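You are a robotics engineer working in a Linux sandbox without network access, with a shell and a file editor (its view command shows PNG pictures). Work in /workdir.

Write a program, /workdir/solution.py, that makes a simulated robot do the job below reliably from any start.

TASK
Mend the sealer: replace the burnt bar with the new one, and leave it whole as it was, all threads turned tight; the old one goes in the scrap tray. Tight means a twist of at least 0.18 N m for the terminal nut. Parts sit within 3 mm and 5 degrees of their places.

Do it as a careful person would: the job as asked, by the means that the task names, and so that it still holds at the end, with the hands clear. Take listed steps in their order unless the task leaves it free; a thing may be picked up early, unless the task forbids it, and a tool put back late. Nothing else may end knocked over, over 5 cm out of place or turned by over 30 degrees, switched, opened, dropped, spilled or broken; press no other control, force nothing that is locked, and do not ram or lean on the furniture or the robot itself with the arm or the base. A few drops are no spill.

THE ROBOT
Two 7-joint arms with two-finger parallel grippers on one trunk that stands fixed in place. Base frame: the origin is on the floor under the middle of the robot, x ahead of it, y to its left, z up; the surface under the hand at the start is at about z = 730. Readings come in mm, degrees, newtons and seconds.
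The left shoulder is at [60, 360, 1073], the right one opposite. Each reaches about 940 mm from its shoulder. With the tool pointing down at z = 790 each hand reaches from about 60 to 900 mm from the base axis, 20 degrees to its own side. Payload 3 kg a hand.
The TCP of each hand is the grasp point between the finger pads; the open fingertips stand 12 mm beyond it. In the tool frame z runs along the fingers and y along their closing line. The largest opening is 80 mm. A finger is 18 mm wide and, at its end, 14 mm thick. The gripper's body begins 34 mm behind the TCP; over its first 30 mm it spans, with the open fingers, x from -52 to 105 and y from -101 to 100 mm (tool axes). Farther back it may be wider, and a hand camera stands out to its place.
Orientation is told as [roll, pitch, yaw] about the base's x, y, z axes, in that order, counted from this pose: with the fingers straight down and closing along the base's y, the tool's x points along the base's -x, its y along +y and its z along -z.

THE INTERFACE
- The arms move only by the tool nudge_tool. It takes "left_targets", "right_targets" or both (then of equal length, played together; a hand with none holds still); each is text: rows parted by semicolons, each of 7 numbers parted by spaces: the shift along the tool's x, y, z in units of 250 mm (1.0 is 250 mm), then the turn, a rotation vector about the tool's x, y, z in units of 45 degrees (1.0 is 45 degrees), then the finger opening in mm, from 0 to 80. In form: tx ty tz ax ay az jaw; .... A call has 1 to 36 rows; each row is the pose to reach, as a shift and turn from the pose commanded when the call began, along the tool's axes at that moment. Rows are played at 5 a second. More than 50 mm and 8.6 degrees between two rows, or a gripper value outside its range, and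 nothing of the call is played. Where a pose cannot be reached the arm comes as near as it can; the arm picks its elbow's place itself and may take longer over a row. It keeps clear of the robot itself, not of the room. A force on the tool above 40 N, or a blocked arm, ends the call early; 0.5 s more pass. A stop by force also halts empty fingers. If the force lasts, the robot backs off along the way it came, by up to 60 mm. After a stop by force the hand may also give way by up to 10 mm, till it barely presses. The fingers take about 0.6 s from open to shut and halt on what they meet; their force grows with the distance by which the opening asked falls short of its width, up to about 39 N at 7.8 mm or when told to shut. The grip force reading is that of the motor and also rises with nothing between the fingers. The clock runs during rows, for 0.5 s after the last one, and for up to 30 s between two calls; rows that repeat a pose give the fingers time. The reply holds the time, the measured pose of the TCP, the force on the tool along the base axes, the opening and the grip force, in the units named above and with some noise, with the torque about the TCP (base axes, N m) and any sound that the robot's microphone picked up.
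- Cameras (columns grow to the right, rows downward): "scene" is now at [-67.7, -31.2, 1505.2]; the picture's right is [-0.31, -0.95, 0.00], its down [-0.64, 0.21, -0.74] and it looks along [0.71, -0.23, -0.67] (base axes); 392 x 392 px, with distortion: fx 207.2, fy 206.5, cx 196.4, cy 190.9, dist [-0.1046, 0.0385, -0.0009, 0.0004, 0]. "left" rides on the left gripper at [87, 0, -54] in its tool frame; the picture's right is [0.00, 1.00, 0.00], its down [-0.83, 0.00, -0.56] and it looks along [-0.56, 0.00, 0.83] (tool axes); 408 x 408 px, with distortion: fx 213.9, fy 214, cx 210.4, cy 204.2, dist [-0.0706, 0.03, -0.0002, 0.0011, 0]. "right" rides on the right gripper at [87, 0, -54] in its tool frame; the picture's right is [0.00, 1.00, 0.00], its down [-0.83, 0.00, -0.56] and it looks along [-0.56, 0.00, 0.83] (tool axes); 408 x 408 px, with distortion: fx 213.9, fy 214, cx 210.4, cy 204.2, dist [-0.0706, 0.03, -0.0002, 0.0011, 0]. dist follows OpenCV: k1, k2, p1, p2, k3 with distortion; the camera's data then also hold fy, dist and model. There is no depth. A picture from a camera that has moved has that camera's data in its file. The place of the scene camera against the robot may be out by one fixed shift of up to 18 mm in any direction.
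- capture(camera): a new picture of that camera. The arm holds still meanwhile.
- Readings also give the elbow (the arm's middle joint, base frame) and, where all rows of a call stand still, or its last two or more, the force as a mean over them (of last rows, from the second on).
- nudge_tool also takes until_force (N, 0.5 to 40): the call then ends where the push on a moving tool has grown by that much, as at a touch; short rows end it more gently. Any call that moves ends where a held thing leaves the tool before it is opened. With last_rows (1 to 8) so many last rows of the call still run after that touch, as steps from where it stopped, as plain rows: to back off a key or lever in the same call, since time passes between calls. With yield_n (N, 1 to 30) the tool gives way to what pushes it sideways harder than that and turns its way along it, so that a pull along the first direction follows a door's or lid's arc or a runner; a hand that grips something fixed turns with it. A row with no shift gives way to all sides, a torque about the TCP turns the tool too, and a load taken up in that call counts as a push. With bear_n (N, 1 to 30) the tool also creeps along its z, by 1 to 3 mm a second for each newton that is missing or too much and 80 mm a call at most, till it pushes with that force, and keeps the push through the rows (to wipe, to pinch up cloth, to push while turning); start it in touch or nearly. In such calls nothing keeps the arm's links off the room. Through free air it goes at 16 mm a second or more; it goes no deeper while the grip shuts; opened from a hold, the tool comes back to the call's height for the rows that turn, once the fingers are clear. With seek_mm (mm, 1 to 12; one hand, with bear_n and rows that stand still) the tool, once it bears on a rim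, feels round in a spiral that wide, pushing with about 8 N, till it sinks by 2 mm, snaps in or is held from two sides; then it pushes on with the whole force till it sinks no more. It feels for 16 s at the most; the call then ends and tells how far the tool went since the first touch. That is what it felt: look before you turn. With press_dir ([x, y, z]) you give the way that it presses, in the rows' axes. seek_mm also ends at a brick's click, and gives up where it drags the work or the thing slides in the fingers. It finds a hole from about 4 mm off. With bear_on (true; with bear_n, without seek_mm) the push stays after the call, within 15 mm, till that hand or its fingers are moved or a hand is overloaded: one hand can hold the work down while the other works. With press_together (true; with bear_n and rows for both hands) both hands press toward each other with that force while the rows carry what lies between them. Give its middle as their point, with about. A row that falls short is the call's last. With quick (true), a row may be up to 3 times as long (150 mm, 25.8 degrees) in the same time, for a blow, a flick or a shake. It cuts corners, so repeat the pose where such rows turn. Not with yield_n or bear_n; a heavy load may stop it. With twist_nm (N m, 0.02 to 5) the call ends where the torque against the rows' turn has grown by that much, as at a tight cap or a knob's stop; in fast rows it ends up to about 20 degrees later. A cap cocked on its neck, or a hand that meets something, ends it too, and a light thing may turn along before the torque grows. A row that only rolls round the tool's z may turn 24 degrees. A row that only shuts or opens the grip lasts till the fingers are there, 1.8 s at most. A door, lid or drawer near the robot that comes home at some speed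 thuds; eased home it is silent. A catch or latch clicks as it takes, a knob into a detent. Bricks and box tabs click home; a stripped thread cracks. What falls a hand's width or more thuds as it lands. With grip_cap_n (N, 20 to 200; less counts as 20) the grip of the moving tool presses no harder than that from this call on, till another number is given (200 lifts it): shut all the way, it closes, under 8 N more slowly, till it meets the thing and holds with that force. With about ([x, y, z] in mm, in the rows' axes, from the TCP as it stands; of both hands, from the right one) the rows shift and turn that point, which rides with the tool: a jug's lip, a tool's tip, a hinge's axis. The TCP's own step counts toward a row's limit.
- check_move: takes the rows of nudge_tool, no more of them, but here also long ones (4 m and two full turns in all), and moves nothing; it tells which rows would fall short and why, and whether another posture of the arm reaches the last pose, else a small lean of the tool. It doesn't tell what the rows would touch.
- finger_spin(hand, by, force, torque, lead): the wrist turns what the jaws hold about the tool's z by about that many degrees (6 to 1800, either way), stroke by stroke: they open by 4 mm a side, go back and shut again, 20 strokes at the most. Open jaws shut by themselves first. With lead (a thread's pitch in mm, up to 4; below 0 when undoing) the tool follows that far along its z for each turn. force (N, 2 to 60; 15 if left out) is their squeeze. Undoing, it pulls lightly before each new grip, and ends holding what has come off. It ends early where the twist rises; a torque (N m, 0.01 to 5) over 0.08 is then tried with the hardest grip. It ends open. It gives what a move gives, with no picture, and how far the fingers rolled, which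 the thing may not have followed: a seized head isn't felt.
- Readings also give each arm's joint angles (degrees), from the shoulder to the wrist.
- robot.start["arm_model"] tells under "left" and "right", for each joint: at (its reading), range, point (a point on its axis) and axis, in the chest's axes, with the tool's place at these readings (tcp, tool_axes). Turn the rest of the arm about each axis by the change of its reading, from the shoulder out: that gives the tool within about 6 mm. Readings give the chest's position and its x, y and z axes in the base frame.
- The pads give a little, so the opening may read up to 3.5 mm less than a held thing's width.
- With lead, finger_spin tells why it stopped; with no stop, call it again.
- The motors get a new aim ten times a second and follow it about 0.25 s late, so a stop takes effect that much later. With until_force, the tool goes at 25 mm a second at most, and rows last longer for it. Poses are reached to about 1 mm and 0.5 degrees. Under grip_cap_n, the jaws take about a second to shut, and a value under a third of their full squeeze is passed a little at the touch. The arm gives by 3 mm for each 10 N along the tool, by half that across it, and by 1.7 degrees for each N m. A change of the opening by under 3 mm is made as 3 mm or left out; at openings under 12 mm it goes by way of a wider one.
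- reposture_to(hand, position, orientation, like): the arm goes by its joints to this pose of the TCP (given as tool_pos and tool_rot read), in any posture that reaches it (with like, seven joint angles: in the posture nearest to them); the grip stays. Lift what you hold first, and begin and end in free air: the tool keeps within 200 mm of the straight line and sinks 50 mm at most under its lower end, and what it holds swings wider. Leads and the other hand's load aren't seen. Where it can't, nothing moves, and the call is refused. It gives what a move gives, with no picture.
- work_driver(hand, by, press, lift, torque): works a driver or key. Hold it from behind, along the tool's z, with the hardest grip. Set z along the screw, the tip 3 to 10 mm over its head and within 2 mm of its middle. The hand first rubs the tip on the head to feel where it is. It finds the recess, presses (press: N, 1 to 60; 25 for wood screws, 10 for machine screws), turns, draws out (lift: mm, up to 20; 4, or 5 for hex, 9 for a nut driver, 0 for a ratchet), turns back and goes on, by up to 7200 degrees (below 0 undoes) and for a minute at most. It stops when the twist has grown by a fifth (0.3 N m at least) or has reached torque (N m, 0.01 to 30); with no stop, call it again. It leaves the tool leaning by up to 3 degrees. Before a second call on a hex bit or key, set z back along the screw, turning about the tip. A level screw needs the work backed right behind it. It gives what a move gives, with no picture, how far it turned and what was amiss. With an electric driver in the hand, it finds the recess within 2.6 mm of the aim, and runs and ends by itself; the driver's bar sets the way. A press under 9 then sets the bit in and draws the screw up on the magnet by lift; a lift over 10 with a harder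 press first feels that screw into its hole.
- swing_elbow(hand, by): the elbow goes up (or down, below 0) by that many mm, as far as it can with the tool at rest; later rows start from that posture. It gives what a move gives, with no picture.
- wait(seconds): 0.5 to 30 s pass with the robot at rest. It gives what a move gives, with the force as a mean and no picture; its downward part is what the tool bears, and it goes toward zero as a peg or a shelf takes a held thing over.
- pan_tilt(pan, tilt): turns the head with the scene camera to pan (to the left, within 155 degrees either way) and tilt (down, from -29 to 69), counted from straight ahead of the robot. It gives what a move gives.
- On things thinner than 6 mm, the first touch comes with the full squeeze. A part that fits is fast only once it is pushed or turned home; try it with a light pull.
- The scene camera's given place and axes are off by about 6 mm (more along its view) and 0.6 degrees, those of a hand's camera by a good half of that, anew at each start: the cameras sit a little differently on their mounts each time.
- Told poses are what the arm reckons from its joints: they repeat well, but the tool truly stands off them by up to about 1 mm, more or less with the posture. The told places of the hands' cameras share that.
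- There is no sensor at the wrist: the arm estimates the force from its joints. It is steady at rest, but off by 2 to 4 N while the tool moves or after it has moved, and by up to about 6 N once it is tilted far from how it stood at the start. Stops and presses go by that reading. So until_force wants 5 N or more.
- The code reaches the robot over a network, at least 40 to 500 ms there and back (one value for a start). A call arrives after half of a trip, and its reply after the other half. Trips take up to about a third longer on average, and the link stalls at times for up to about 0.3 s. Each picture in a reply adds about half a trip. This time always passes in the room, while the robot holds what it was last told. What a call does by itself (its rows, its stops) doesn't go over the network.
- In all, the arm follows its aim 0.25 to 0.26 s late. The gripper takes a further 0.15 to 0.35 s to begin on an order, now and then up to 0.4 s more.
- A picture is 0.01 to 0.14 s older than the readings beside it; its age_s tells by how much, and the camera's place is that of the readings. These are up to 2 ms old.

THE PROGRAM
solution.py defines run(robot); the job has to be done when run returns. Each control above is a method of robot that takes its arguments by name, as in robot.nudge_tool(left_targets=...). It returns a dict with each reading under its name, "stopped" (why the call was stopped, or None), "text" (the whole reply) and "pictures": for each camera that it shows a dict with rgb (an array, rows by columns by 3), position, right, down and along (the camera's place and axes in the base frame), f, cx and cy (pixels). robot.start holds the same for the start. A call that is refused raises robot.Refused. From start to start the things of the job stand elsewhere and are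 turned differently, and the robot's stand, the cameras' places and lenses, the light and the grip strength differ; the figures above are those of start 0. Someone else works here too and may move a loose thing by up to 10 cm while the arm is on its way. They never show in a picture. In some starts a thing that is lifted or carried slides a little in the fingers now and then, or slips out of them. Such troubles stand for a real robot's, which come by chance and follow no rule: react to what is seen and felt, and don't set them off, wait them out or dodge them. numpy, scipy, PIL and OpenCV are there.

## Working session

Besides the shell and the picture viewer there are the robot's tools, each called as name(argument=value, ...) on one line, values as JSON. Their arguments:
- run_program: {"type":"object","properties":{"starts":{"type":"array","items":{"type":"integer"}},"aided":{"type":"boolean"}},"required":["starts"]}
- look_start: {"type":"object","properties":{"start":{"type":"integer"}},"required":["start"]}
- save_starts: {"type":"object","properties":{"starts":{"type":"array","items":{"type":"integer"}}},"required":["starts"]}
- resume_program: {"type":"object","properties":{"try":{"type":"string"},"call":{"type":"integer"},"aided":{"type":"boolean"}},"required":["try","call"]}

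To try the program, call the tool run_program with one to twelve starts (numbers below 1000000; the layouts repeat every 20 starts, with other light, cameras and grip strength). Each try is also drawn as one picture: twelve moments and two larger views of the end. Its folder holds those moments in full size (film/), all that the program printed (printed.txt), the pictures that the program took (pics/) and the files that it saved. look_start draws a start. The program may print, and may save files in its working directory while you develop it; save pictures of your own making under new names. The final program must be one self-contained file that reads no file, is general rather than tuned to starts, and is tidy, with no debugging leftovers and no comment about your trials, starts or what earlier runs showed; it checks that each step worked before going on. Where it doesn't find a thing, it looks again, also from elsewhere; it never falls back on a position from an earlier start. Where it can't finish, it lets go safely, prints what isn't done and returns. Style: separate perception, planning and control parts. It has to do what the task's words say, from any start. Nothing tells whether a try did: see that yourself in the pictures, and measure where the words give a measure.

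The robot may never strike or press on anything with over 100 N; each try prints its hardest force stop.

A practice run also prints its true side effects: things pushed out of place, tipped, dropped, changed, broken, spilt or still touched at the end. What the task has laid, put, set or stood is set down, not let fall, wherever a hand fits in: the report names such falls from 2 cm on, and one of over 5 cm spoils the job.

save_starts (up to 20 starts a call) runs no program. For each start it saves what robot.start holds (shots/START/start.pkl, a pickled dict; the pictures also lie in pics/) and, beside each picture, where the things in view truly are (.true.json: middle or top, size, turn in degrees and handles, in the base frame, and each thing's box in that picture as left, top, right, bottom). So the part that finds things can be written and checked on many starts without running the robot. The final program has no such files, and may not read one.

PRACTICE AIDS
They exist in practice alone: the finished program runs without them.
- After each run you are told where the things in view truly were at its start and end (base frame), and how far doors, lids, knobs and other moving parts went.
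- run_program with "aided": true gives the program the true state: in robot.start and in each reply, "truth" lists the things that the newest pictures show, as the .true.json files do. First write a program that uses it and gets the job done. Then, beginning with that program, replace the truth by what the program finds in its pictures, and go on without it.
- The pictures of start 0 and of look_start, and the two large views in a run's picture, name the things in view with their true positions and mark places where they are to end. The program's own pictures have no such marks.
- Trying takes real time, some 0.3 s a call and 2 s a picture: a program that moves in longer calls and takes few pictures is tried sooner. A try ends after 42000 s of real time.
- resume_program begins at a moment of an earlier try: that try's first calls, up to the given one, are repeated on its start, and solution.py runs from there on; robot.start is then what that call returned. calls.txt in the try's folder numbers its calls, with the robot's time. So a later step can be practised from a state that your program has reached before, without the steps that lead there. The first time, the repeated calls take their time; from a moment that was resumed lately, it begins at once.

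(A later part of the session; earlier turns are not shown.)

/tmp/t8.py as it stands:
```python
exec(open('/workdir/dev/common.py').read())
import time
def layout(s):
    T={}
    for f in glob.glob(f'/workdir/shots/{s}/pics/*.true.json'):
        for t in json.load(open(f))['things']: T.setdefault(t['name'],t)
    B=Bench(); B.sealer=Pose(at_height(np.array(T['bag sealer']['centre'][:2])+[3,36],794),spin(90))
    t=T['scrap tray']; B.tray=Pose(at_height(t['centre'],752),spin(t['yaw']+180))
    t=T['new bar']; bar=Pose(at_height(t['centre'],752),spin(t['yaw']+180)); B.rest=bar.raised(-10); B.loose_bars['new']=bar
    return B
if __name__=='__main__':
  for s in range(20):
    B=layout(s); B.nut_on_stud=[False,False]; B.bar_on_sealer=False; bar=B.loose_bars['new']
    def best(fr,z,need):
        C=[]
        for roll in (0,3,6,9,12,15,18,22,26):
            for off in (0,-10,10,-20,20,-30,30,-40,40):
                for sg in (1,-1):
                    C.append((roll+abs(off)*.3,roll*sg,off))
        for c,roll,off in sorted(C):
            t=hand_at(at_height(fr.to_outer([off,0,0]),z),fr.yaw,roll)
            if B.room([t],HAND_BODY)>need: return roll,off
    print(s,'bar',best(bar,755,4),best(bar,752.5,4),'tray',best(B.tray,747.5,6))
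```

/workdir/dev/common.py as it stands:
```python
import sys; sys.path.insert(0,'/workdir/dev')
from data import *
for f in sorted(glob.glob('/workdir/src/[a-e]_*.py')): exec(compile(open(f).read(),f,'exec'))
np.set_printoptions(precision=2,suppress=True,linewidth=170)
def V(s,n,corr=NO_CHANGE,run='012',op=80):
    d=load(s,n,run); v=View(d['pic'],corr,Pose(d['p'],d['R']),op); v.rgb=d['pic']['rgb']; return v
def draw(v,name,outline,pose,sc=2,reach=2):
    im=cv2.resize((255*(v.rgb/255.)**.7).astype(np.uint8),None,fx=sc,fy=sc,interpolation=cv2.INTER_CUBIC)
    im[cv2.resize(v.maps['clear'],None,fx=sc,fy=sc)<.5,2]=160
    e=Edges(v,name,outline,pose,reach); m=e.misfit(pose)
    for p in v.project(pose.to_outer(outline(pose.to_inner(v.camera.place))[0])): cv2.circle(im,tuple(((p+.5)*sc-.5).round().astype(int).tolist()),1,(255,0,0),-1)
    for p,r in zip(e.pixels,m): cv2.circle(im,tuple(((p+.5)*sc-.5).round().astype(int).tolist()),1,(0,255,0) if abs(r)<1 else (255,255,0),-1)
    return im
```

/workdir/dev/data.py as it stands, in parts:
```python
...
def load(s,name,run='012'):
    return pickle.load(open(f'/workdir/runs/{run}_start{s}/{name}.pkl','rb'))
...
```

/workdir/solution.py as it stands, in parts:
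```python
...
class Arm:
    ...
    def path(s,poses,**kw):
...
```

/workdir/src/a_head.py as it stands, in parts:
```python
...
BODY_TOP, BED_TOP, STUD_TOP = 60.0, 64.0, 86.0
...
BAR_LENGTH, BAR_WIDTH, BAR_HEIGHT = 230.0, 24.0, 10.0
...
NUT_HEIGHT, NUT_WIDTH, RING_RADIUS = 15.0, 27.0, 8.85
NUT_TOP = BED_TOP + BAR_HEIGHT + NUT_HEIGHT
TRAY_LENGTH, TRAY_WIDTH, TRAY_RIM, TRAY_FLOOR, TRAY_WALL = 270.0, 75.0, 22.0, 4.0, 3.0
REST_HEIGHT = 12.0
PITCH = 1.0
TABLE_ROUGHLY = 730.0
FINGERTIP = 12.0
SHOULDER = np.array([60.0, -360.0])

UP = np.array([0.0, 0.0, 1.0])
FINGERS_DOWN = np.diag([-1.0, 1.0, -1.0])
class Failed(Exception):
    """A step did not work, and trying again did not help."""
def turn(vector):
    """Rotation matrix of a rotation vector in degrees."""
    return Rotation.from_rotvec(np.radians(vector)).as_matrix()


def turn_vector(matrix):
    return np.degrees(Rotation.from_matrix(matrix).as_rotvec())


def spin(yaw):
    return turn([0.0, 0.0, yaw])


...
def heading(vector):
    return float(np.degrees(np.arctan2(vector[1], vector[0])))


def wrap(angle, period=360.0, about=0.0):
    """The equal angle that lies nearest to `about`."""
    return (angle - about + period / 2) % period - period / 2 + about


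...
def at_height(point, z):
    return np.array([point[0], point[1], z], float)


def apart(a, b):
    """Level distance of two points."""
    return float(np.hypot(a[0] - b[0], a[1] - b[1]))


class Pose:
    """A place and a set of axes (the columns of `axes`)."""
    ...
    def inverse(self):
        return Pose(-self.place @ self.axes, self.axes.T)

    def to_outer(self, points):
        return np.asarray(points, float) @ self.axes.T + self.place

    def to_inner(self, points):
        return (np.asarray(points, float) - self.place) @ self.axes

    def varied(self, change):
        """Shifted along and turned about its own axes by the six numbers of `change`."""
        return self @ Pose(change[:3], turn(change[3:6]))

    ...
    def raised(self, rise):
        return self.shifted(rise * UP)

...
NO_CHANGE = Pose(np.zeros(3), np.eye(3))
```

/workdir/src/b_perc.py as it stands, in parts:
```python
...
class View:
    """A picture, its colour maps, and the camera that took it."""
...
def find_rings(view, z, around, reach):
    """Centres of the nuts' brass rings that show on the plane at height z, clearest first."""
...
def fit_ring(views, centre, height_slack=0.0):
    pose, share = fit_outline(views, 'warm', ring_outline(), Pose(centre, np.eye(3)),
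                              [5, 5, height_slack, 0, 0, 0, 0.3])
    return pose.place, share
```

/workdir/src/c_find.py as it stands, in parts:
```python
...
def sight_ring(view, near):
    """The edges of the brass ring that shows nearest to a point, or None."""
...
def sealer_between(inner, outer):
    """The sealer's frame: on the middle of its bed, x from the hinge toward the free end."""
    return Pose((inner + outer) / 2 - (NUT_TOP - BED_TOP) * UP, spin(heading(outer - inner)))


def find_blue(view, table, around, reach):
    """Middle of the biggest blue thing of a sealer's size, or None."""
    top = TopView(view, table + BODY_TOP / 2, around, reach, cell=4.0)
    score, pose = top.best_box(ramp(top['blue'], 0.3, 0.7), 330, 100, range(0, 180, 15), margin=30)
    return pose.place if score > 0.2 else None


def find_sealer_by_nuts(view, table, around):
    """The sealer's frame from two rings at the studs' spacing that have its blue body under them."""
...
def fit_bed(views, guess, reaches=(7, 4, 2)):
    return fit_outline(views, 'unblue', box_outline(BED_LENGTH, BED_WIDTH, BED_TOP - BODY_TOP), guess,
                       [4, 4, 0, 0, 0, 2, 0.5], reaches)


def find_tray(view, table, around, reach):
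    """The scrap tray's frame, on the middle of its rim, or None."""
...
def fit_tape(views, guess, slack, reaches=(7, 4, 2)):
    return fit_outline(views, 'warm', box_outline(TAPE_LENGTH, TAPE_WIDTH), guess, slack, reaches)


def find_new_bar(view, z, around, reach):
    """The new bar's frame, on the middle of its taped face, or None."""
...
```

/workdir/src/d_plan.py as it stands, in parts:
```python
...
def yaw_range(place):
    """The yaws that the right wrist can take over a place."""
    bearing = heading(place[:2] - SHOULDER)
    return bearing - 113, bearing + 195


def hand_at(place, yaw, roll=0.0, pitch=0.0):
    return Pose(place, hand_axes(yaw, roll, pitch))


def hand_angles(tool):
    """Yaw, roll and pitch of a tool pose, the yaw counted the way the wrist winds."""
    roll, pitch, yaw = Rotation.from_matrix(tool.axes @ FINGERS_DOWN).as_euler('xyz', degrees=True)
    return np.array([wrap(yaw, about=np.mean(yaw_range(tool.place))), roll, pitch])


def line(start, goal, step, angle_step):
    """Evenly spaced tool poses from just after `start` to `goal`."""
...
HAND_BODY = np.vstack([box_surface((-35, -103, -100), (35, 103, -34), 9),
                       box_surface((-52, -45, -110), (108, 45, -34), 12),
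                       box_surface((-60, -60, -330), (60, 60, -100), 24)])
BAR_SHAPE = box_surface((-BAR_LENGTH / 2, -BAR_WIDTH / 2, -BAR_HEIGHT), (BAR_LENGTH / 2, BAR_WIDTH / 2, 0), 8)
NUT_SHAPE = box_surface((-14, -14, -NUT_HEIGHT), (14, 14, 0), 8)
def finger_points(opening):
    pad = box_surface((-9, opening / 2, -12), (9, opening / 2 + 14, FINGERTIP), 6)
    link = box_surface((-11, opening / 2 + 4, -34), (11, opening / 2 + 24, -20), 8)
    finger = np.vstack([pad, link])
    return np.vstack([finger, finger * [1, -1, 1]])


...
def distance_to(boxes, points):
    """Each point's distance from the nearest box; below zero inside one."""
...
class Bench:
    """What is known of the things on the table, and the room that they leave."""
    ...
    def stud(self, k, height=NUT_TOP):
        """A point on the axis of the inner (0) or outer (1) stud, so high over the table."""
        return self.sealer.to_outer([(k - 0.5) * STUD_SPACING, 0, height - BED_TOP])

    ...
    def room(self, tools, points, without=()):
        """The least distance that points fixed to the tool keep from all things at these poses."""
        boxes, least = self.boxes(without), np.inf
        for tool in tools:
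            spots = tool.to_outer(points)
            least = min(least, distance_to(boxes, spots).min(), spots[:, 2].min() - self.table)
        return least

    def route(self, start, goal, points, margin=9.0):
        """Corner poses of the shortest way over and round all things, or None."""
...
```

```bash
cd /workdir && cat >> src/d_plan.py <<'E'

    def free_spots(self, near, reach=330.0):
        """Places on the open table in front of the sealer, nearest first."""
        along, front = self.sealer.axes[:, 0], self.front
        spots = [at_height(self.sealer.place + a * along + f * front, self.table)
                 for a in np.arange(-200, 201, 10) for f in np.arange(90, reach + 1, 10)]
        return sorted((spot for spot in spots if spot[0] > 340), key=lambda spot: apart(spot, near))

    def nut_parking(self, name, near):
        """Place and hand yaw to put a nut down where nothing crowds it."""
        boxes, yaw = self.boxes(without=[name]), heading(-self.front)
        for gap in (48, 38):
            for spot in self.free_spots(near):
                if (distance_to(boxes, spot + 5 * UP) > gap
                        and self.room([hand_at(spot + NUT_GRIP_HEIGHT * UP, yaw)], HAND_BODY, [name]) > 12):
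                    return spot, yaw
        raise Failed('no free place for a nut')

    def bar_parking(self, name, near):
        """Frame for a bar that lies on the open table, where an upright hand can take it."""
        boxes = self.boxes(without=[name])
        for gap in (35, 25):
            for spot in self.free_spots(near):
                frame = Pose(spot + BAR_HEIGHT * UP, self.sealer.axes)
                if (distance_to(boxes, frame.to_outer(BAR_SHAPE)).min() > gap
                        and self.room([frame @ hand_at(3 * UP, 0)], HAND_BODY, [name]) > 8):
                    return frame
        raise Failed('no free place for a bar')

    def bar_grip(self, name, bar):
        """The most upright and central grip on a loose bar that has room, or None."""
        choices = itertools.product((0, -3, 3, -6, 6, -9, 9, -13, 13, -18, 18), (0, -10, 10, -20, 20, -32, 32, -45, 45),
                                    (1.0, 3.5, 6.0))
        for roll, offset, height in sorted(choices, key=lambda c: abs(c[0]) + 0.3 * abs(c[1]) + 1.4 * c[2]):
            tool = bar @ hand_at([offset, 0, height], 0, roll)
            way = [tool, tool.raised(15), tool.raised(40)]
            if self.room(way, HAND_BODY, [name]) > 4 and self.room(way, finger_points(BAR_OPENING), [name]) > 1.2:
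                return tool
        return None

    def tray_release(self, in_hand):
        """The most upright hand pose that lays the held bar on the tray's floor and has room, or None."""
        tray = Pose(self.tray.place, spin(wrap(self.tray.yaw, 180, self.sealer.yaw)))
        choices = itertools.product((0, -4, 4, -8, 8, -12, 12, -16, 16, -20, 20, -25, 25), (0, -10, 10), (0, -4, 4))
        for roll, along, across in sorted(choices, key=lambda c: abs(c[0]) + 0.4 * abs(c[1]) + abs(c[2])):
            bar = tray @ Pose([along, across, 0], turn([roll, 0, 0]))
            tool = bar @ in_hand.inverse()
            lowest = min(bar.to_outer(BAR_SHAPE)[:, 2].min(), tool.to_outer(finger_points(BAR_WIDTH))[:, 2].min())
            tool = tool.raised(self.table + TRAY_FLOOR - lowest)
            way = [tool.raised(rise) for rise in (2.5, 15, 40)]
            if self.room(way, HAND_BODY, ['old bar']) > 7 and self.room(way, finger_points(31), ['old bar']) > 2:
                return tool
        return None

    def stroke_range(self, k):
        """The yaws between which the hand can swing over a stud: the press arm hems in the inner one."""
        facing = heading(-self.front)
        if k == 1:
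            return facing - 60, facing + 60
        lowest, highest = yaw_range(self.stud(k))
        toward_hinge = wrap(self.sealer.yaw + 180, about=facing)
        return max(lowest, toward_hinge - 22), min(highest, toward_hinge + 38)
E
python3 - <<'E'
s=open('/workdir/src/a_head.py').read()
s=s.replace("FINGERTIP = 12.0\n","\n# The hand.\nFINGERTIP = 12.0\nCAMERA_LEAD = 87.0\nNUT_OPENING, BAR_OPENING = 44.0, 40.0\nNUT_GRIP_HEIGHT = 14.0\n")
open('/workdir/src/a_head.py','w').write(s)
E
cat > src/e_ctrl.py <<'E'


# ============================================================================ control

class Slipped(Exception):
    """The held part has left the fingers."""


class Arm:
    """One arm: its readings, and moves to poses given in the base frame."""

    def __init__(self, robot, side):
        self.robot, self.side, self.reply = robot, side, robot.start
        self.aim, self.opening = self.pose, 80.0
        self.holding = False

    def read(self, name):
        return self.reply[f'{self.side}_{name}']

    @property
    def pose(self):
        roll, pitch, yaw = self.read('tool_rot')
        return hand_at(self.read('tool_pos'), yaw, roll, pitch)

    @property
    def width(self):
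        return self.read('width')

    def note(self, reply):
        self.reply = reply
        if self.holding and (self.width < 8 or 'left the tool' in (reply['stopped'] or '')):
            self.holding = False
            raise Slipped

    def play(self, rows, **options):
        """Play rows of (tool pose, opening). Tells whether they ran to their end."""
        for first in range(0, len(rows), 36):
            part, back = rows[first:first + 36], self.aim.inverse()
            steps = [(back @ pose, opening) for pose, opening in part]
            text = '; '.join(' '.join(f'{value:.5f}' for value in (*step.place / 250, *turn_vector(step.axes) / 45, opening))
                             for step, opening in steps)
            self.reply = reply = self.robot.nudge_tool(**{f'{self.side}_targets': text}, **options)
            self._follow([self.aim] + [pose for pose, _ in part], reply['stopped'])
            self.opening = part[-1][1]
            self.note(reply)
            if reply['stopped']:
                return False
        return True

    def _follow(self, path, stopped):
        """Keep track of the commanded pose. After a stop it lies on the path, as far as the tool got."""
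        def gap(pose):
            step = pose.inverse() @ now
            return np.concatenate([step.place, turn_vector(step.axes)])
        now = self.pose
        self.aim = path[-1]
        if stopped:
            self.aim = min((pose for a, b in zip(path, path[1:]) for pose in [a] + line(a, b, 0.2, 0.5)),
                           key=lambda pose: np.linalg.norm(gap(pose)))
        error = gap(self.aim)
        if np.linalg.norm(error[:3]) > 4 or np.linalg.norm(error[3:]) > 2.5:
            self.aim = now
        elif not stopped and np.linalg.norm(self.read('force')) < 4:
            self.aim = self.aim.varied(0.4 * error)

    def move(self, *corners, opening=None, step=35.0, **options):
        opening = self.opening if opening is None else opening
        poses = [pose for a, b in zip((self.aim,) + corners, corners) for pose in line(a, b, step, 8.0)]
        return self.play([(pose, opening) for pose in poses], **options)

    def set_opening(self, opening):
        self.holding = False
        self.play([(self.aim, opening)] * 2)

    def grip(self, least, most):
        """Shut the fingers. Tells whether they hold something of the expected width."""
        self.set_opening(0.0)
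        self.holding = least < self.width < most
        return self.holding

    def settle(self, goal, tolerance=0.3, tries=5):
        """Go to a pose and trim until the measured place agrees with it."""
        self.move(goal, step=6.0)
        for _ in range(tries):
            if apart(self.pose.place, goal.place) < tolerance:
                break
            self.move(goal)

    def lower(self, goal, step=1.0, force=6.0):
        """Go to a pose in short steps. Tells whether a touch ended the move."""
        return not self.move(goal, step=step, until_force=force)

    def rest(self, seconds=0.5):
        self.note(self.robot.wait(seconds=seconds))

    def strokes(self, centre, yaws, count, sense, feed, **options):
        """Turn a nut by gripping, swinging, opening and swinging back. Sense 1 undoes; feed is mm a stroke."""
        start, end = yaws if sense > 0 else yaws[::-1]
        rows, now = [], self.aim
        for k in range(count):
            ready = hand_at(centre + k * feed * UP, start)
            rows += [(now, 35.0)] + [(pose, 35.0) for pose in line(Pose(ready.place, now.axes), ready, 1, 23)]
            now = hand_at(ready.place + feed * UP, end)
            rows += [(ready, 0.0)] + [(pose, 0.0) for pose in line(ready, now, 1, 23)]
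        self.holding = False
        return self.play(rows, **options)
E
cat > src/f_job.py <<'E'


# ============================================================================ the job

NUT_NAMES = ('inner nut', 'outer nut')
TOOL_TO_PART = Pose(np.zeros(3), FINGERS_DOWN)


class Job:
    def __init__(self, robot):
        self.robot, self.arm, self.bench = robot, Arm(robot, 'right'), Bench()
        self.correction = NO_CHANGE
        self.load = None

    # ---- moving and looking

    def outline(self):
        points = [HAND_BODY, finger_points(max(self.arm.width, self.arm.opening))]
        if self.arm.holding:
            points.append(self.load[1].to_outer(BAR_SHAPE if 'bar' in self.load[0] else NUT_SHAPE))
        return np.vstack(points)

    def travel(self, goal, opening=None):
        if opening is not None:
            self.arm.opening = opening
        way = self.bench.route(self.arm.aim, goal, self.outline())
        if way is None:
            raise Failed('no free way for the hand')
        if not self.arm.move(*way, step=25.0 if self.arm.holding else 35.0):
            raise Failed('the hand met something on its way')

    def look(self, stand=None, opening=None):
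        if stand is not None:
            self.travel(stand, opening)
        self.arm.note(self.robot.capture(camera='right'))
        return View(self.arm.reply['pictures']['right'], self.correction, self.arm.pose, self.arm.width)

    def over_sealer(self, along, height, yaw):
        """A hand pose over the sealer's middle line; yaw 0 faces it from the front."""
        bench = self.bench
        return hand_at(bench.sealer.to_outer([along, 0, height - BED_TOP]), heading(-bench.front) + yaw)

    # ---- getting to know the bench

    def find_sealer(self):
        left = Arm(self.robot, 'left')
        left.move(Pose([420, 330, 1080], left.aim.axes))
        scene = View(self.robot.capture(camera='scene')['pictures']['scene'])
        blue = find_blue(scene, self.bench.table, (620, -100), 450)
        stands = [(x, y) for x in (450, 380) for y in (-180, -330, -30)]
        if blue is not None:
            stands = [(blue[0] - back, blue[1] + aside) for back, aside in ((175, 10), (175, 60), (220, -30))] + stands
        for x, y in stands:
            view = self.look(hand_at((x, y, self.bench.table + 300), 0), 80.0)
            self.bench.sealer = find_sealer_by_nuts(view, self.bench.table, (x + 150, y))
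            if self.bench.sealer:
                return view
        raise Failed('the sealer with its two nuts was not found')

    def calibrate(self):
        """Look at the nuts from several sides and touch one: gives the camera's mount and the sealer's frame."""
        bench, sightings = self.bench, []

        def sight(along, rise, yaw, *nuts):
            view = self.look(self.over_sealer(along, NUT_TOP + rise, yaw), 60.0)
            sightings.extend((k, edges) for k in nuts for edges in [sight_ring(view, bench.stud(k))] if edges)

        def adjust(least):
            if len(sightings) < least:
                raise Failed('the nuts were not seen well enough')
            self.correction, centres, share = calibrate(sightings, [bench.stud(0), bench.stud(1)])
            bench.sealer = sealer_between(*centres)
            print('  calibrated', len(sightings), round(share, 2), round(apart(*centres), 2), self.correction.place.round(1), bench.sealer.place.round(2), round(bench.sealer.yaw, 2))

        sight(0, 80, 0, 0, 1)
        adjust(2)
        sight(100, 35, 0, 1)
        sight(-13, 45, 90, 0)
        sight(100, 35, 90, 1)
        adjust(4)
        self.arm.set_opening(0.0)
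        self.arm.move(self.over_sealer(100, NUT_TOP + FINGERTIP + 10, 90), step=8.0, until_force=8)
        if not self.arm.lower(self.over_sealer(100, NUT_TOP + FINGERTIP - 10, 90)):
            raise Failed('the nut was not felt where it was seen')
        rise = self.arm.pose.place[2] - FINGERTIP - bench.stud(1)[2]
        print('  touch', rise)
        bench.table, bench.sealer = bench.table + rise, bench.sealer.raised(rise)
        self.arm.move(self.arm.aim.raised(10))
        self.arm.set_opening(60.0)
        sight(100, 5, 90, 1)
        sight(100, 5, -30, 1)
        sight(13, 45, -80, 1)
        sight(-100, 5, -75, 0)
        adjust(6)

    def survey(self, view):
        bench = self.bench
        view.camera = view.told @ self.correction
        middle = bench.sealer.place + 170 * bench.front
        bench.tray = find_tray(view, bench.table, middle, 380)
        bar = find_new_bar(view, bench.table + REST_HEIGHT + BAR_HEIGHT, middle, 330)
        bench.loose_bars['new bar'], bench.rest = bar, bar.raised(-BAR_HEIGHT)

    def measure_sealer(self):
        bench = self.bench
        views = [self.look(self.over_sealer(along, BED_TOP + 62, yaw)) for along, yaw in ((25, -85), (-25, 90))]
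        frame, share = fit_bed(views, bench.sealer)
        print('  sealer', (frame.place - bench.sealer.place).round(2), round(frame.yaw - bench.sealer.yaw, 2), frame.place.round(2), round(share, 2))
        bench.sealer = frame

    # ---- nuts

    def nut_in_hand(self, guess):
        view = self.look()
        rough = view.tool @ guess
        centre, share = fit_ring([view], rough.place, height_slack=3)
        in_hand = Pose(view.tool.to_inner(centre), FINGERS_DOWN)
        print('  nut in hand', guess.place.round(2), in_hand.place.round(2), round(share, 2), 'fixed z', view.tool.to_inner(fit_ring([view], rough.place)[0]).round(2))
        return in_hand

    def unscrew(self, k):
        arm, bench = self.arm, self.bench
        yaws = bench.stroke_range(k)
        span = yaws[1] - yaws[0]
        centre = bench.stud(k, NUT_TOP - 0.5)
        self.travel(hand_at(centre + 5 * UP, yaws[0]), NUT_OPENING)
        arm.settle(hand_at(centre, yaws[0]))
        count, feed = int(np.ceil(6.3 * 360 / span)), PITCH * span / 360
        if not arm.strokes(centre, yaws, count, 1, feed):
            raise Failed('the nut would not turn')
        top = bench.stud(k, NUT_TOP + 6)
        arm.set_opening(35.0)
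        arm.settle(hand_at(top - 1.5 * UP, np.mean(yaws) if k else yaws[1]))
        if not arm.grip(24, 30):
            raise Failed('the nut was missed')
        self.load = (NUT_NAMES[k], Pose(arm.pose.to_inner(top), FINGERS_DOWN))
        self.nut_in_hand(self.load[1])
        if arm.lower(arm.aim.raised(12), step=2.0):
            raise Failed('the nut is not off')
        bench.nut_on_stud[k] = False

    def park_nut(self):
        arm, bench, (name, in_hand) = self.arm, self.bench, self.load
        spot, yaw = bench.nut_parking(name, arm.aim.place)
        down = Pose(spot + NUT_HEIGHT * UP, spin(yaw)) @ in_hand.inverse()
        self.travel(down.raised(12))
        arm.lower(down.raised(-4), step=1.5)
        print('  parked at', (arm.pose @ in_hand).place.round(1), 'table', round(bench.table, 1))
        bench.loose_nuts[name] = Pose(spot + NUT_HEIGHT * UP, spin(yaw))
        arm.set_opening(NUT_OPENING)
        arm.move(arm.aim.raised(28))

    def fetch_nut(self, name):
        arm, bench = self.arm, self.bench
        nut = bench.loose_nuts[name]
        view = self.look(hand_at(nut.place + 25 * UP, nut.yaw), NUT_OPENING)
        centre, share = fit_ring([view], find_rings(view, nut.place[2], nut.place, 40)[0])
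        print('  nut at', centre.round(2), round(share, 2))
        arm.lower(hand_at(centre, nut.yaw), step=5.0, force=8)
        arm.settle(hand_at(at_height(centre, bench.table + NUT_GRIP_HEIGHT), nut.yaw))
        if not arm.grip(24, 30):
            raise Failed('the nut was missed')
        del bench.loose_nuts[name]
        self.load = (name, self.nut_in_hand(Pose(arm.pose.to_inner(centre), FINGERS_DOWN)))
        arm.move(arm.aim.raised(12))

    def set_nut_on_stud(self, k):
        arm, bench = self.arm, self.bench
        yaws = bench.stroke_range(k)
        yaw = np.mean(yaws) if k else yaws[1]
        on_tip = Pose(bench.stud(k, STUD_TOP + NUT_HEIGHT), spin(yaw))
        self.travel(on_tip.raised(8) @ self.load[1].inverse())
        in_hand = self.nut_in_hand(self.load[1])
        for dx, dy in ((0, 0), (0, 0), (1, 0), (-1, 0), (0, 1), (0, -1), (1, 1), (-1, -1), (1, -1), (-1, 1), (2, 0), (-2, 0)):
            goal = on_tip.varied([dx, dy, 0, 0, 0, 0]) @ in_hand.inverse()
            arm.settle(goal.raised(2))
            before = on_tip.to_inner((arm.pose @ in_hand).place)
            arm.lower(goal.raised(-9))
            reached = on_tip.to_inner((arm.pose @ in_hand).place)
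            print('  peck', dx, dy, before.round(2), reached.round(2), arm.read('force'))
            if reached[2] < -3.5:
                bench.nut_on_stud[k] = True
                return
            arm.move(goal.raised(3))
        raise Failed('the nut did not go on')

    def screw_down(self, k):
        arm, bench = self.arm, self.bench
        yaws = bench.stroke_range(k)
        span = yaws[1] - yaws[0]
        feed = -PITCH * span / 360
        centre = at_height(arm.pose.place, bench.stud(k, NUT_TOP + 6 - 0.5)[2])
        for turns in range(7):
            count = int(round(360 / span))
            done = arm.strokes(centre, yaws, count, -1, feed, twist_nm=0.4)
            centre = centre + count * feed * UP
            view = self.look()
            print('  turn', turns, done, arm.pose.place.round(1), arm.read('ft_torque'), arm.read('force'), arm.width, fit_ring([view], at_height(centre, arm.pose.place[2]), 3)[0].round(2))
            if not done:
                break
        arm.set_opening(NUT_OPENING)
        arm.move(arm.aim.raised(25))

    # ---- bars

    def bar_in_hand(self, guess):
        view = self.look()
        frame, share = fit_tape([view], view.tool @ guess, [4, 1, 3, 3, 4, 1, 0.3], (12, 6, 3, 2))
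        in_hand = view.tool.inverse() @ frame
        print('  bar in hand', guess.place.round(2), in_hand.place.round(2), turn_vector(FINGERS_DOWN @ in_hand.axes).round(2), round(share, 2))
        return in_hand

    def lift_old_bar(self):
        arm, bench = self.arm, self.bench
        bar = bench.sealer.raised(BAR_HEIGHT)
        tool = bar @ hand_at(3.8 * UP, 0)
        self.look(tool.raised(25), BAR_OPENING)
        arm.lower(tool.raised(2), step=5.0, force=8)
        arm.settle(tool)
        if not arm.grip(21, 26):
            raise Failed('the burnt bar was missed')
        self.load = ('old bar', arm.pose.inverse() @ bar)
        if arm.lower(tool.raised(31), step=3.0, force=10):
            raise Failed('the burnt bar is stuck')
        bench.bar_on_sealer = False

    def lay_in_tray(self):
        arm, bench = self.arm, self.bench
        tool = bench.tray_release(self.load[1])
        print('  tray release', tool.place.round(1), hand_angles(tool).round(1))
        self.look(tool.raised(32))
        touched = arm.lower(tool.raised(-3), step=2.0)
        print('  laid', touched, (arm.pose.place - tool.place).round(1))
        bench.loose_bars['old bar'] = arm.pose @ self.load[1]
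        arm.set_opening(31.0)
        arm.move(tool.raised(40))

    def fetch_bar(self, name):
        arm, bench = self.arm, self.bench
        bar = bench.loose_bars[name]
        bar = Pose(bar.place, spin(wrap(bar.yaw, 180, bench.sealer.yaw)))
        view = self.look(bench.bar_grip(name, bar).raised(40), BAR_OPENING)
        bar, share = fit_tape([view], bar, [4, 4, 1, 0, 0, 2, 0.3], (12, 6, 3, 2))
        tool = bench.bar_grip(name, bar)
        print('  bar at', bar.place.round(1), round(bar.yaw, 1), round(share, 2), 'grip', bar.to_inner(tool.place).round(1), hand_angles(tool).round(1))
        arm.move(tool.raised(35))
        arm.lower(tool, step=5.0, force=8)
        if not arm.grip(21, 28):
            raise Failed('the bar was missed')
        del bench.loose_bars[name]
        self.load = (name, arm.pose.inverse() @ bar)
        arm.move(arm.aim.raised(12))
        self.load = (name, self.bar_in_hand(self.load[1]))

    def seat_new_bar(self):
        arm, bench = self.arm, self.bench
        seat = bench.sealer.raised(BAR_HEIGHT)
        depth = STUD_TOP - BED_TOP
        self.travel(seat.raised(depth + 8) @ self.load[1].inverse())
        for dx, dy in ((0, 0), (0, 0), (1, 0), (-1, 0), (0, 1), (0, -1)):
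            in_hand = self.bar_in_hand(self.load[1])
            self.load = (self.load[0], in_hand)
            goal = seat.varied([dx, dy, 0, 0, 0, 0]) @ in_hand.inverse()
            arm.settle(goal.raised(depth + 2))
            before = seat.inverse() @ arm.pose @ in_hand
            touched = arm.lower(goal.raised(depth - 4))
            now = seat.inverse() @ arm.pose @ in_hand
            print('  try', dx, dy, before.place.round(2), round(before.yaw, 2), touched, now.place.round(2), round(now.yaw, 2), arm.read('force'))
            if not touched:
                after = self.bar_in_hand(in_hand)
                if abs((after.inverse() @ in_hand).tilt) < 1.0:
                    break
            arm.move(goal.raised(depth + 6))
        else:
            raise Failed('the new bar did not go on the studs')
        arm.lower(goal.raised(-2), step=1.5)
        print('  seated', (seat.inverse() @ arm.pose @ in_hand).place.round(2))
        arm.set_opening(BAR_OPENING)
        bench.bar_on_sealer = True
        arm.move(arm.aim.raised(30))
        view = self.look()
        frame, share = fit_tape([view], seat, [2, 2, 3, 0, 2, 1, 0.3])
        print('  lies', (seat.inverse() @ frame).place.round(2), round(frame.tilt, 2), round(share, 2))

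    def do(self):
        view = self.find_sealer()
        self.calibrate()
        self.survey(view)
        for k in (0, 1):
            self.unscrew(k)
            self.park_nut()
        self.measure_sealer()
        self.lift_old_bar()
        self.lay_in_tray()
        self.measure_sealer()
        self.fetch_bar('new bar')
        self.seat_new_bar()
        for k in (1, 0):
            self.measure_sealer()
            self.fetch_nut(NUT_NAMES[k])
            self.set_nut_on_stud(k)
            self.screw_down(k)
        self.travel(hand_at(self.bench.sealer.place + 200 * self.bench.front + 200 * UP, 0))


def run(robot):
    Job(robot).do()
E
cat > dev/shim.py <<'E'


# ---- development only
import pickle as _pickle, traceback as _tb, sys as _sys
np.set_printoptions(precision=2, suppress=True, linewidth=200)
class _Spy:
    def __init__(s, robot):
        s._r = robot; s.start = robot.start; s.Refused = robot.Refused; s.n = 0; s.log = open('trace.txt', 'w'); s.job = None; s.last = robot.start
    def __getattr__(s, name):
        f = getattr(s._r, name)
        def call(**kw):
            r = f(**kw)
            if name == 'check_move': return r
            s.n += 1; s.last = r
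            fr = _sys._getframe(1); names = []
            while fr is not None and len(names) < 9:
                if fr.f_code.co_name not in ('play', 'move', 'call', 'run', '_run', 'do', '<listcomp>', '<module>') and fr.f_code.co_filename == call.__code__.co_filename: names.append(fr.f_code.co_name)
                fr = fr.f_back
            opt = {k: v for k, v in kw.items() if 'targets' not in k}
            st = (r.get('stopped') or '').split('; the comm')[0][-70:]
            known = ('time_s', 'left_', 'right_', 'chest', 'head pan', 'right joints', 'left joints', 'stopped')
            x = [l[:200] for l in r['text'].split('\n') if l and not l.startswith(known)]
            print(s.n, '%.1f' % r['time_s'], name[:5], '<'.join(names[:4]), opt or '', r['right_tool_pos'], r['right_tool_rot'], 'F', r['right_force'], 'T', r['right_ft_torque'][2], 'w', r['right_width'], st, x or '', file=s.log, flush=True)
            if name == 'capture':
                j = s.job
                _pickle.dump(dict(pic=r['pictures'][kw['camera']], p=np.array(r['right_tool_pos']), R=Arm.pose.fget(type('A', (), {'read': lambda _, n: r['right_' + n]})()).axes,
                                  w=r['right_width'], truth=r.get('truth'), corr=j and (j.correction.place, j.correction.axes), table=j and j.bench.table,
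                                  sealer=j and j.bench.sealer and (j.bench.sealer.place, j.bench.sealer.axes), who=names), open('c%03d.pkl' % s.n, 'wb'))
            return r
        return call
_run = run
_init = Job.__init__
def _spy_init(self, robot):
    _init(self, robot); robot.job = self
Job.__init__ = _spy_init
_print = print
def run(robot):
    global print
    spy = _Spy(robot)
    def print(*a, **k):
        if 'file' in k: return _print(*a, **k)
        _print('[%d %.0fs]' % (spy.n, spy.last['time_s']), *a, **k); _print('   #', *a, file=spy.log, flush=True)
    try:
        globals().get('_experiment', _run)(spy)
    except Exception:
        _print(_tb.format_exc()[-1500:])
E
cat > dev/build.sh <<'E'
#!/bin/bash
# build.sh final | dev [extra files]
cd /workdir
if [ "$1" = final ]; then cat src/[a-f]_*.py > solution.py; else shift; cat src/[a-f]_*.py dev/shim.py "$@" > solution.py; fi
python3 -m py_compile solution.py && wc -l solution.py
E
chmod +x dev/build.sh; dev/build.sh dev; cat > /tmp/t9.py <<'E'
exec(open('/tmp/t8.py').read().split("if __name__")[0])
for s in range(20):
    B=layout(s); t0=time.time()
    st=pickle.load(open(f'/workdir/shots/{s}/start.pkl','rb')); bl=find_blue(View(st['pictures']['scene']),730,(620,-100),450)
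    sp=[]
    for k in (0,1):
        p,y=B.nut_parking('n%d'%k,B.stud(k)); B.loose_nuts['n%d'%k]=Pose(p+15*UP,np.eye(3)); sp.append(B.sealer.to_inner(p)[:2].round())
    B.nut_on_stud=[False,False]; B.bar_on_sealer=False; bar=B.loose_bars['new']
    g=B.bar_grip('new',bar); ih=hand_at(3.8*UP,0).inverse(); t=B.tray_release(ih)
    pts=np.vstack([HAND_BODY,finger_points(24),ih.to_outer(BAR_SHAPE)])
    w=B.route(B.sealer.raised(10+31)@ih.inverse(),t.raised(32),pts)
    print(s,None if bl is None else (bl-B.sealer.place)[:2],sp,bar.to_inner(g.place),hand_angles(g),'tray',B.tray.to_inner(t.place),hand_angles(t),w and len(w),np.round(B.stroke_range(0)),'%.1fs'%(time.time()-t0))
E
python3 /tmp/t9.py
```

```text
1057 solution.py
0 [ -2. -41.] [array([-30., 210.]), array([100., 220.])] [0. 0. 1.] [89.  0.  0.] tray [-0.    0.53 -2.5 ] [104.  -8.   0.] 6 [-103.  -52.] 0.6s
1 [-10. -25.] [array([ 20., 170.]), array([100., 160.])] [-32.  -0.   1.] [88. -9.  0.] tray [ 0.   0.  -4.2] [85.  0.  0.] 6 [-103.  -52.] 1.3s
2 [ -6. -45.] [array([  0., 220.]), array([130., 170.])] [-10.  -0.   1.] [71. -6.  0.] tray [ 0.   0.  -4.2] [91.  0.  0.] 6 [-103.  -52.] 0.6s
3 [-16. -25.] [array([ 10., 210.]), array([120., 190.])] [0. 0. 1.] [86. -6.  0.] tray [ 0.    0.53 -2.5 ] [107.  -8.   0.] 6 [-112.  -52.] 0.6s
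4 [-30. -31.] [array([-30., 220.]), array([190.,  90.])] [0. 0. 1.] [91.  0.  0.] tray [ 0.   0.  -4.2] [107.   0.   0.] 6 [-107.  -52.] 0.5sTraceback (most recent call last):
  File "/tmp/t9.py", line 11, in <module>
    w=B.route(B.sealer.raised(10+31)@ih.inverse(),t.raised(32),pts)
                                                  ^^^^^^^^
AttributeError: 'NoneType' object has no attribute 'raised'
```

```bash
cd /workdir && ls src dev && cat > /tmp/t10.py <<'E'
exec(open('/tmp/t8.py').read().split("if __name__")[0])
for s in (5,8,19):
    B=layout(s); B.nut_on_stud=[False,False]; B.bar_on_sealer=False
    in_hand=hand_at(3.8*UP,0).inverse(); tray=B.tray
    for roll in (-8,-12,-16,-20,-25):
        o=[]
        for across in (-4,0,4,8):
            bar = tray @ Pose([10, across, 0], turn([roll, 0, 0])); tool = bar @ in_hand.inverse()
            lowest = min(bar.to_outer(BAR_SHAPE)[:, 2].min(), tool.to_outer(finger_points(BAR_WIDTH))[:, 2].min())
            tool = tool.raised(B.table + TRAY_FLOOR - lowest)
            way = [tool.raised(rise) for rise in (2.5, 15, 40)]
            o.append((B.room(way,HAND_BODY),B.room(way,finger_points(31))))
        print(s,roll,np.round(o,1).tolist())
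E
python3 /tmp/t10.py
```

```text
dev:
build.sh
common.py
data.py
lib0.py
lib1.py
mont.py
shim.py

src:
a_head.py
b_perc.py
c_find.py
d_plan.py
e_ctrl.py
f_job.py
5 -8 [[1.1, 0.1], [5.1, 2.0], [8.8, 0.8], [9.6, -1.4]]
5 -12 [[4.9, -0.1], [8.9, 1.8], [12.9, 0.9], [16.9, -1.1]]
5 -16 [[9.2, -0.1], [13.2, 1.5], [17.2, 0.8], [21.2, -1.3]]
5 -20 [[14.0, 1.3], [17.9, 1.3], [21.9, 0.2], [23.4, -0.5]]
5 -25 [[15.6, 1.0], [15.6, 1.0], [15.6, -0.4], [15.6, -1.2]]
8 -8 [[-5.0, 0.1], [-1.0, 2.0], [3.0, 0.8], [7.0, -1.4]]
8 -12 [[-1.1, -0.1], [2.9, 1.8], [6.9, 0.9], [10.9, -1.1]]
8 -16 [[3.2, -0.1], [7.2, 1.5], [11.2, 0.8], [15.2, -1.3]]
8 -20 [[7.9, 1.3], [11.9, 1.3], [15.9, 0.2], [19.9, -0.5]]
8 -25 [[14.4, 1.0], [15.6, 1.0], [15.6, -0.4], [15.6, -1.2]]
19 -8 [[-5.9, 0.1], [-6.0, 2.0], [-3.9, 0.8], [0.1, -1.4]]
19 -12 [[-6.0, -0.1], [-4.1, 1.8], [-0.1, 0.9], [3.9, -1.1]]
19 -16 [[-3.8, -0.1], [0.2, 1.5], [4.2, 0.8], [8.2, -1.3]]
19 -20 [[1.0, 1.3], [4.9, 1.3], [8.9, 0.2], [10.4, -0.5]]
19 -25 [[7.4, 1.0], [10.9, 1.0], [10.3, -0.4], [10.2, -1.2]]
```

```bash
cd /workdir && python3 - <<'E'
s=open('/workdir/src/d_plan.py').read()
s=s.replace("way = [tool.raised(rise) for rise in (2.5, 15, 40)]\n            if self.room(way, HAND_BODY, ['old bar']) > 7 and self.room(way, finger_points(31), ['old bar']) > 2:",
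"way = [tool.raised(rise) for rise in (4, 15, 40)]\n            if self.room(way, HAND_BODY, ['old bar']) > 7 and self.room(way, finger_points(BAR_WIDTH), ['old bar']) > 3:")
open('/workdir/src/d_plan.py','w').write(s)
E
python3 /tmp/t9.py
```

```text
0 [ -2. -41.] [array([-30., 210.]), array([100., 220.])] [0. 0. 1.] [89.  0.  0.] tray [-0.    4.27 -3.4 ] [104.  -4.   0.] 6 [-103.  -52.] 0.8s
1 [-10. -25.] [array([ 20., 170.]), array([100., 160.])] [-32.  -0.   1.] [88. -9.  0.] tray [ 0.   0.  -4.2] [85.  0.  0.] 6 [-103.  -52.] 1.7s
2 [ -6. -45.] [array([  0., 220.]), array([130., 170.])] [-10.  -0.   1.] [71. -6.  0.] tray [ 0.   0.  -4.2] [91.  0.  0.] 6 [-103.  -52.] 0.7s
3 [-16. -25.] [array([ 10., 210.]), array([120., 190.])] [0. 0. 1.] [86. -6.  0.] tray [ 0.    0.53 -2.5 ] [107.  -8.   0.] 6 [-112.  -52.] 0.8s
4 [-30. -31.] [array([-30., 220.]), array([190.,  90.])] [0. 0. 1.] [91.  0.  0.] tray [ 0.   0.  -4.2] [107.   0.   0.] 6 [-107.  -52.] 0.7s
5 [ -2. -33.] [array([ 30., 110.]), array([100., 110.])] [0. 0. 1.] [92.  0.  0.] tray [-0.    4.53 -2.5 ] [93. -8.  0.] 6 [-103.  -52.] 0.8s
6 [-14. -45.] [array([ 80., 110.]), array([150., 110.])] [0. 0. 1.] [105.   0.   0.] tray [ 0.   0.  -4.2] [81.  0.  0.] 6 [-103.  -52.] 0.6s
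7 [  6. -49.] [array([-30., 120.]), array([ 40., 110.])] [0. 0. 1.] [58.  0.  0.] tray [ 0.   0.  -4.2] [77.  0.  0.] 6 [-103.  -52.] 0.5s
8 [-22. -49.] [array([-10., 110.]), array([100., 110.])] [0. 0. 1.] [94.  0.  0.] tray [ 0.    4.79 -0.86] [ 87. -12.   0.] 6 [-103.  -52.] 0.9s
9 [-20. -37.] [array([-60., 120.]), array([100., 110.])] [0. 0. 1.] [78.  0.  0.] tray [ 0.   0.  -4.2] [109.   0.   0.] 6 [-102.  -52.] 0.6s
10 [ -6. -53.] [array([-200.,  110.]), array([110., 210.])] [0. 0. 1.] [89. -6.  0.] tray [ 0.   0.  -4.2] [80.  0.  0.] 6 [-103.  -52.] 0.7s
11 [ 10. -45.] [array([-100.,  210.]), array([160., 110.])] [0. 0. 1.] [108.   0.   0.] tray [ 0.    0.53 -2.5 ] [84. -8.  0.] 6 [-103.  -52.] 0.7s
12 [-12. -55.] [array([ 90., 110.]), array([160., 110.])] [0. 0. 1.] [100.   0.   0.] tray [ 0.   4.  -4.2] [94.  0.  0.] 6 [-107.  -52.] 0.6s
13 [-14. -41.] [array([ 40., 110.]), array([110., 110.])] [0. 0. 1.] [81.  0.  0.] tray [ 0.    4.53 -2.5 ] [87. -8.  0.] 6 [-103.  -52.] 0.8s
14 [ 12. -33.] [array([-150.,  230.]), array([120., 190.])] [0. 0. 1.] [86. -6.  0.] tray [-0.    0.53 -2.5 ] [93. -8.  0.] 6 [-102.  -52.] 0.9s
15 [-22. -41.] [array([-40., 210.]), array([110., 110.])] [0. 0. 1.] [102.   0.   0.] tray [-0.    0.53 -2.5 ] [98. -8.  0.] 6 [-103.  -52.] 0.8s
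16 [-26. -29.] [array([ 10., 200.]), array([ 80., 200.])] [0. 0. 1.] [98. -6.  0.] tray [ 0.   0.  -4.2] [101.   0.   0.] 6 [-103.  -52.] 0.8s
17 [ -2. -43.] [array([ 30., 210.]), array([110., 210.])] [0. 0. 1.] [91. -3.  0.] tray [ 0.   0.  -4.2] [100.   0.   0.] 6 [-107.  -52.] 0.9s
18 [-18. -25.] [array([-10., 210.]), array([110., 200.])] [0. 0. 1.] [84. -6.  0.] tray [ 0.   0.  -4.2] [81.  0.  0.] 6 [-103.  -52.] 0.7s
19 [ -2. -21.] [array([ 50., 110.]), array([120., 110.])] [0. 0. 1.] [78.  0.  0.] tray [-0.    5.3   2.17] [ 93. -20.   0.] 6 [-103.  -52.] 1.3s
```

```bash
cd /workdir && dev/build.sh dev
```

```text
1057 solution.py
```

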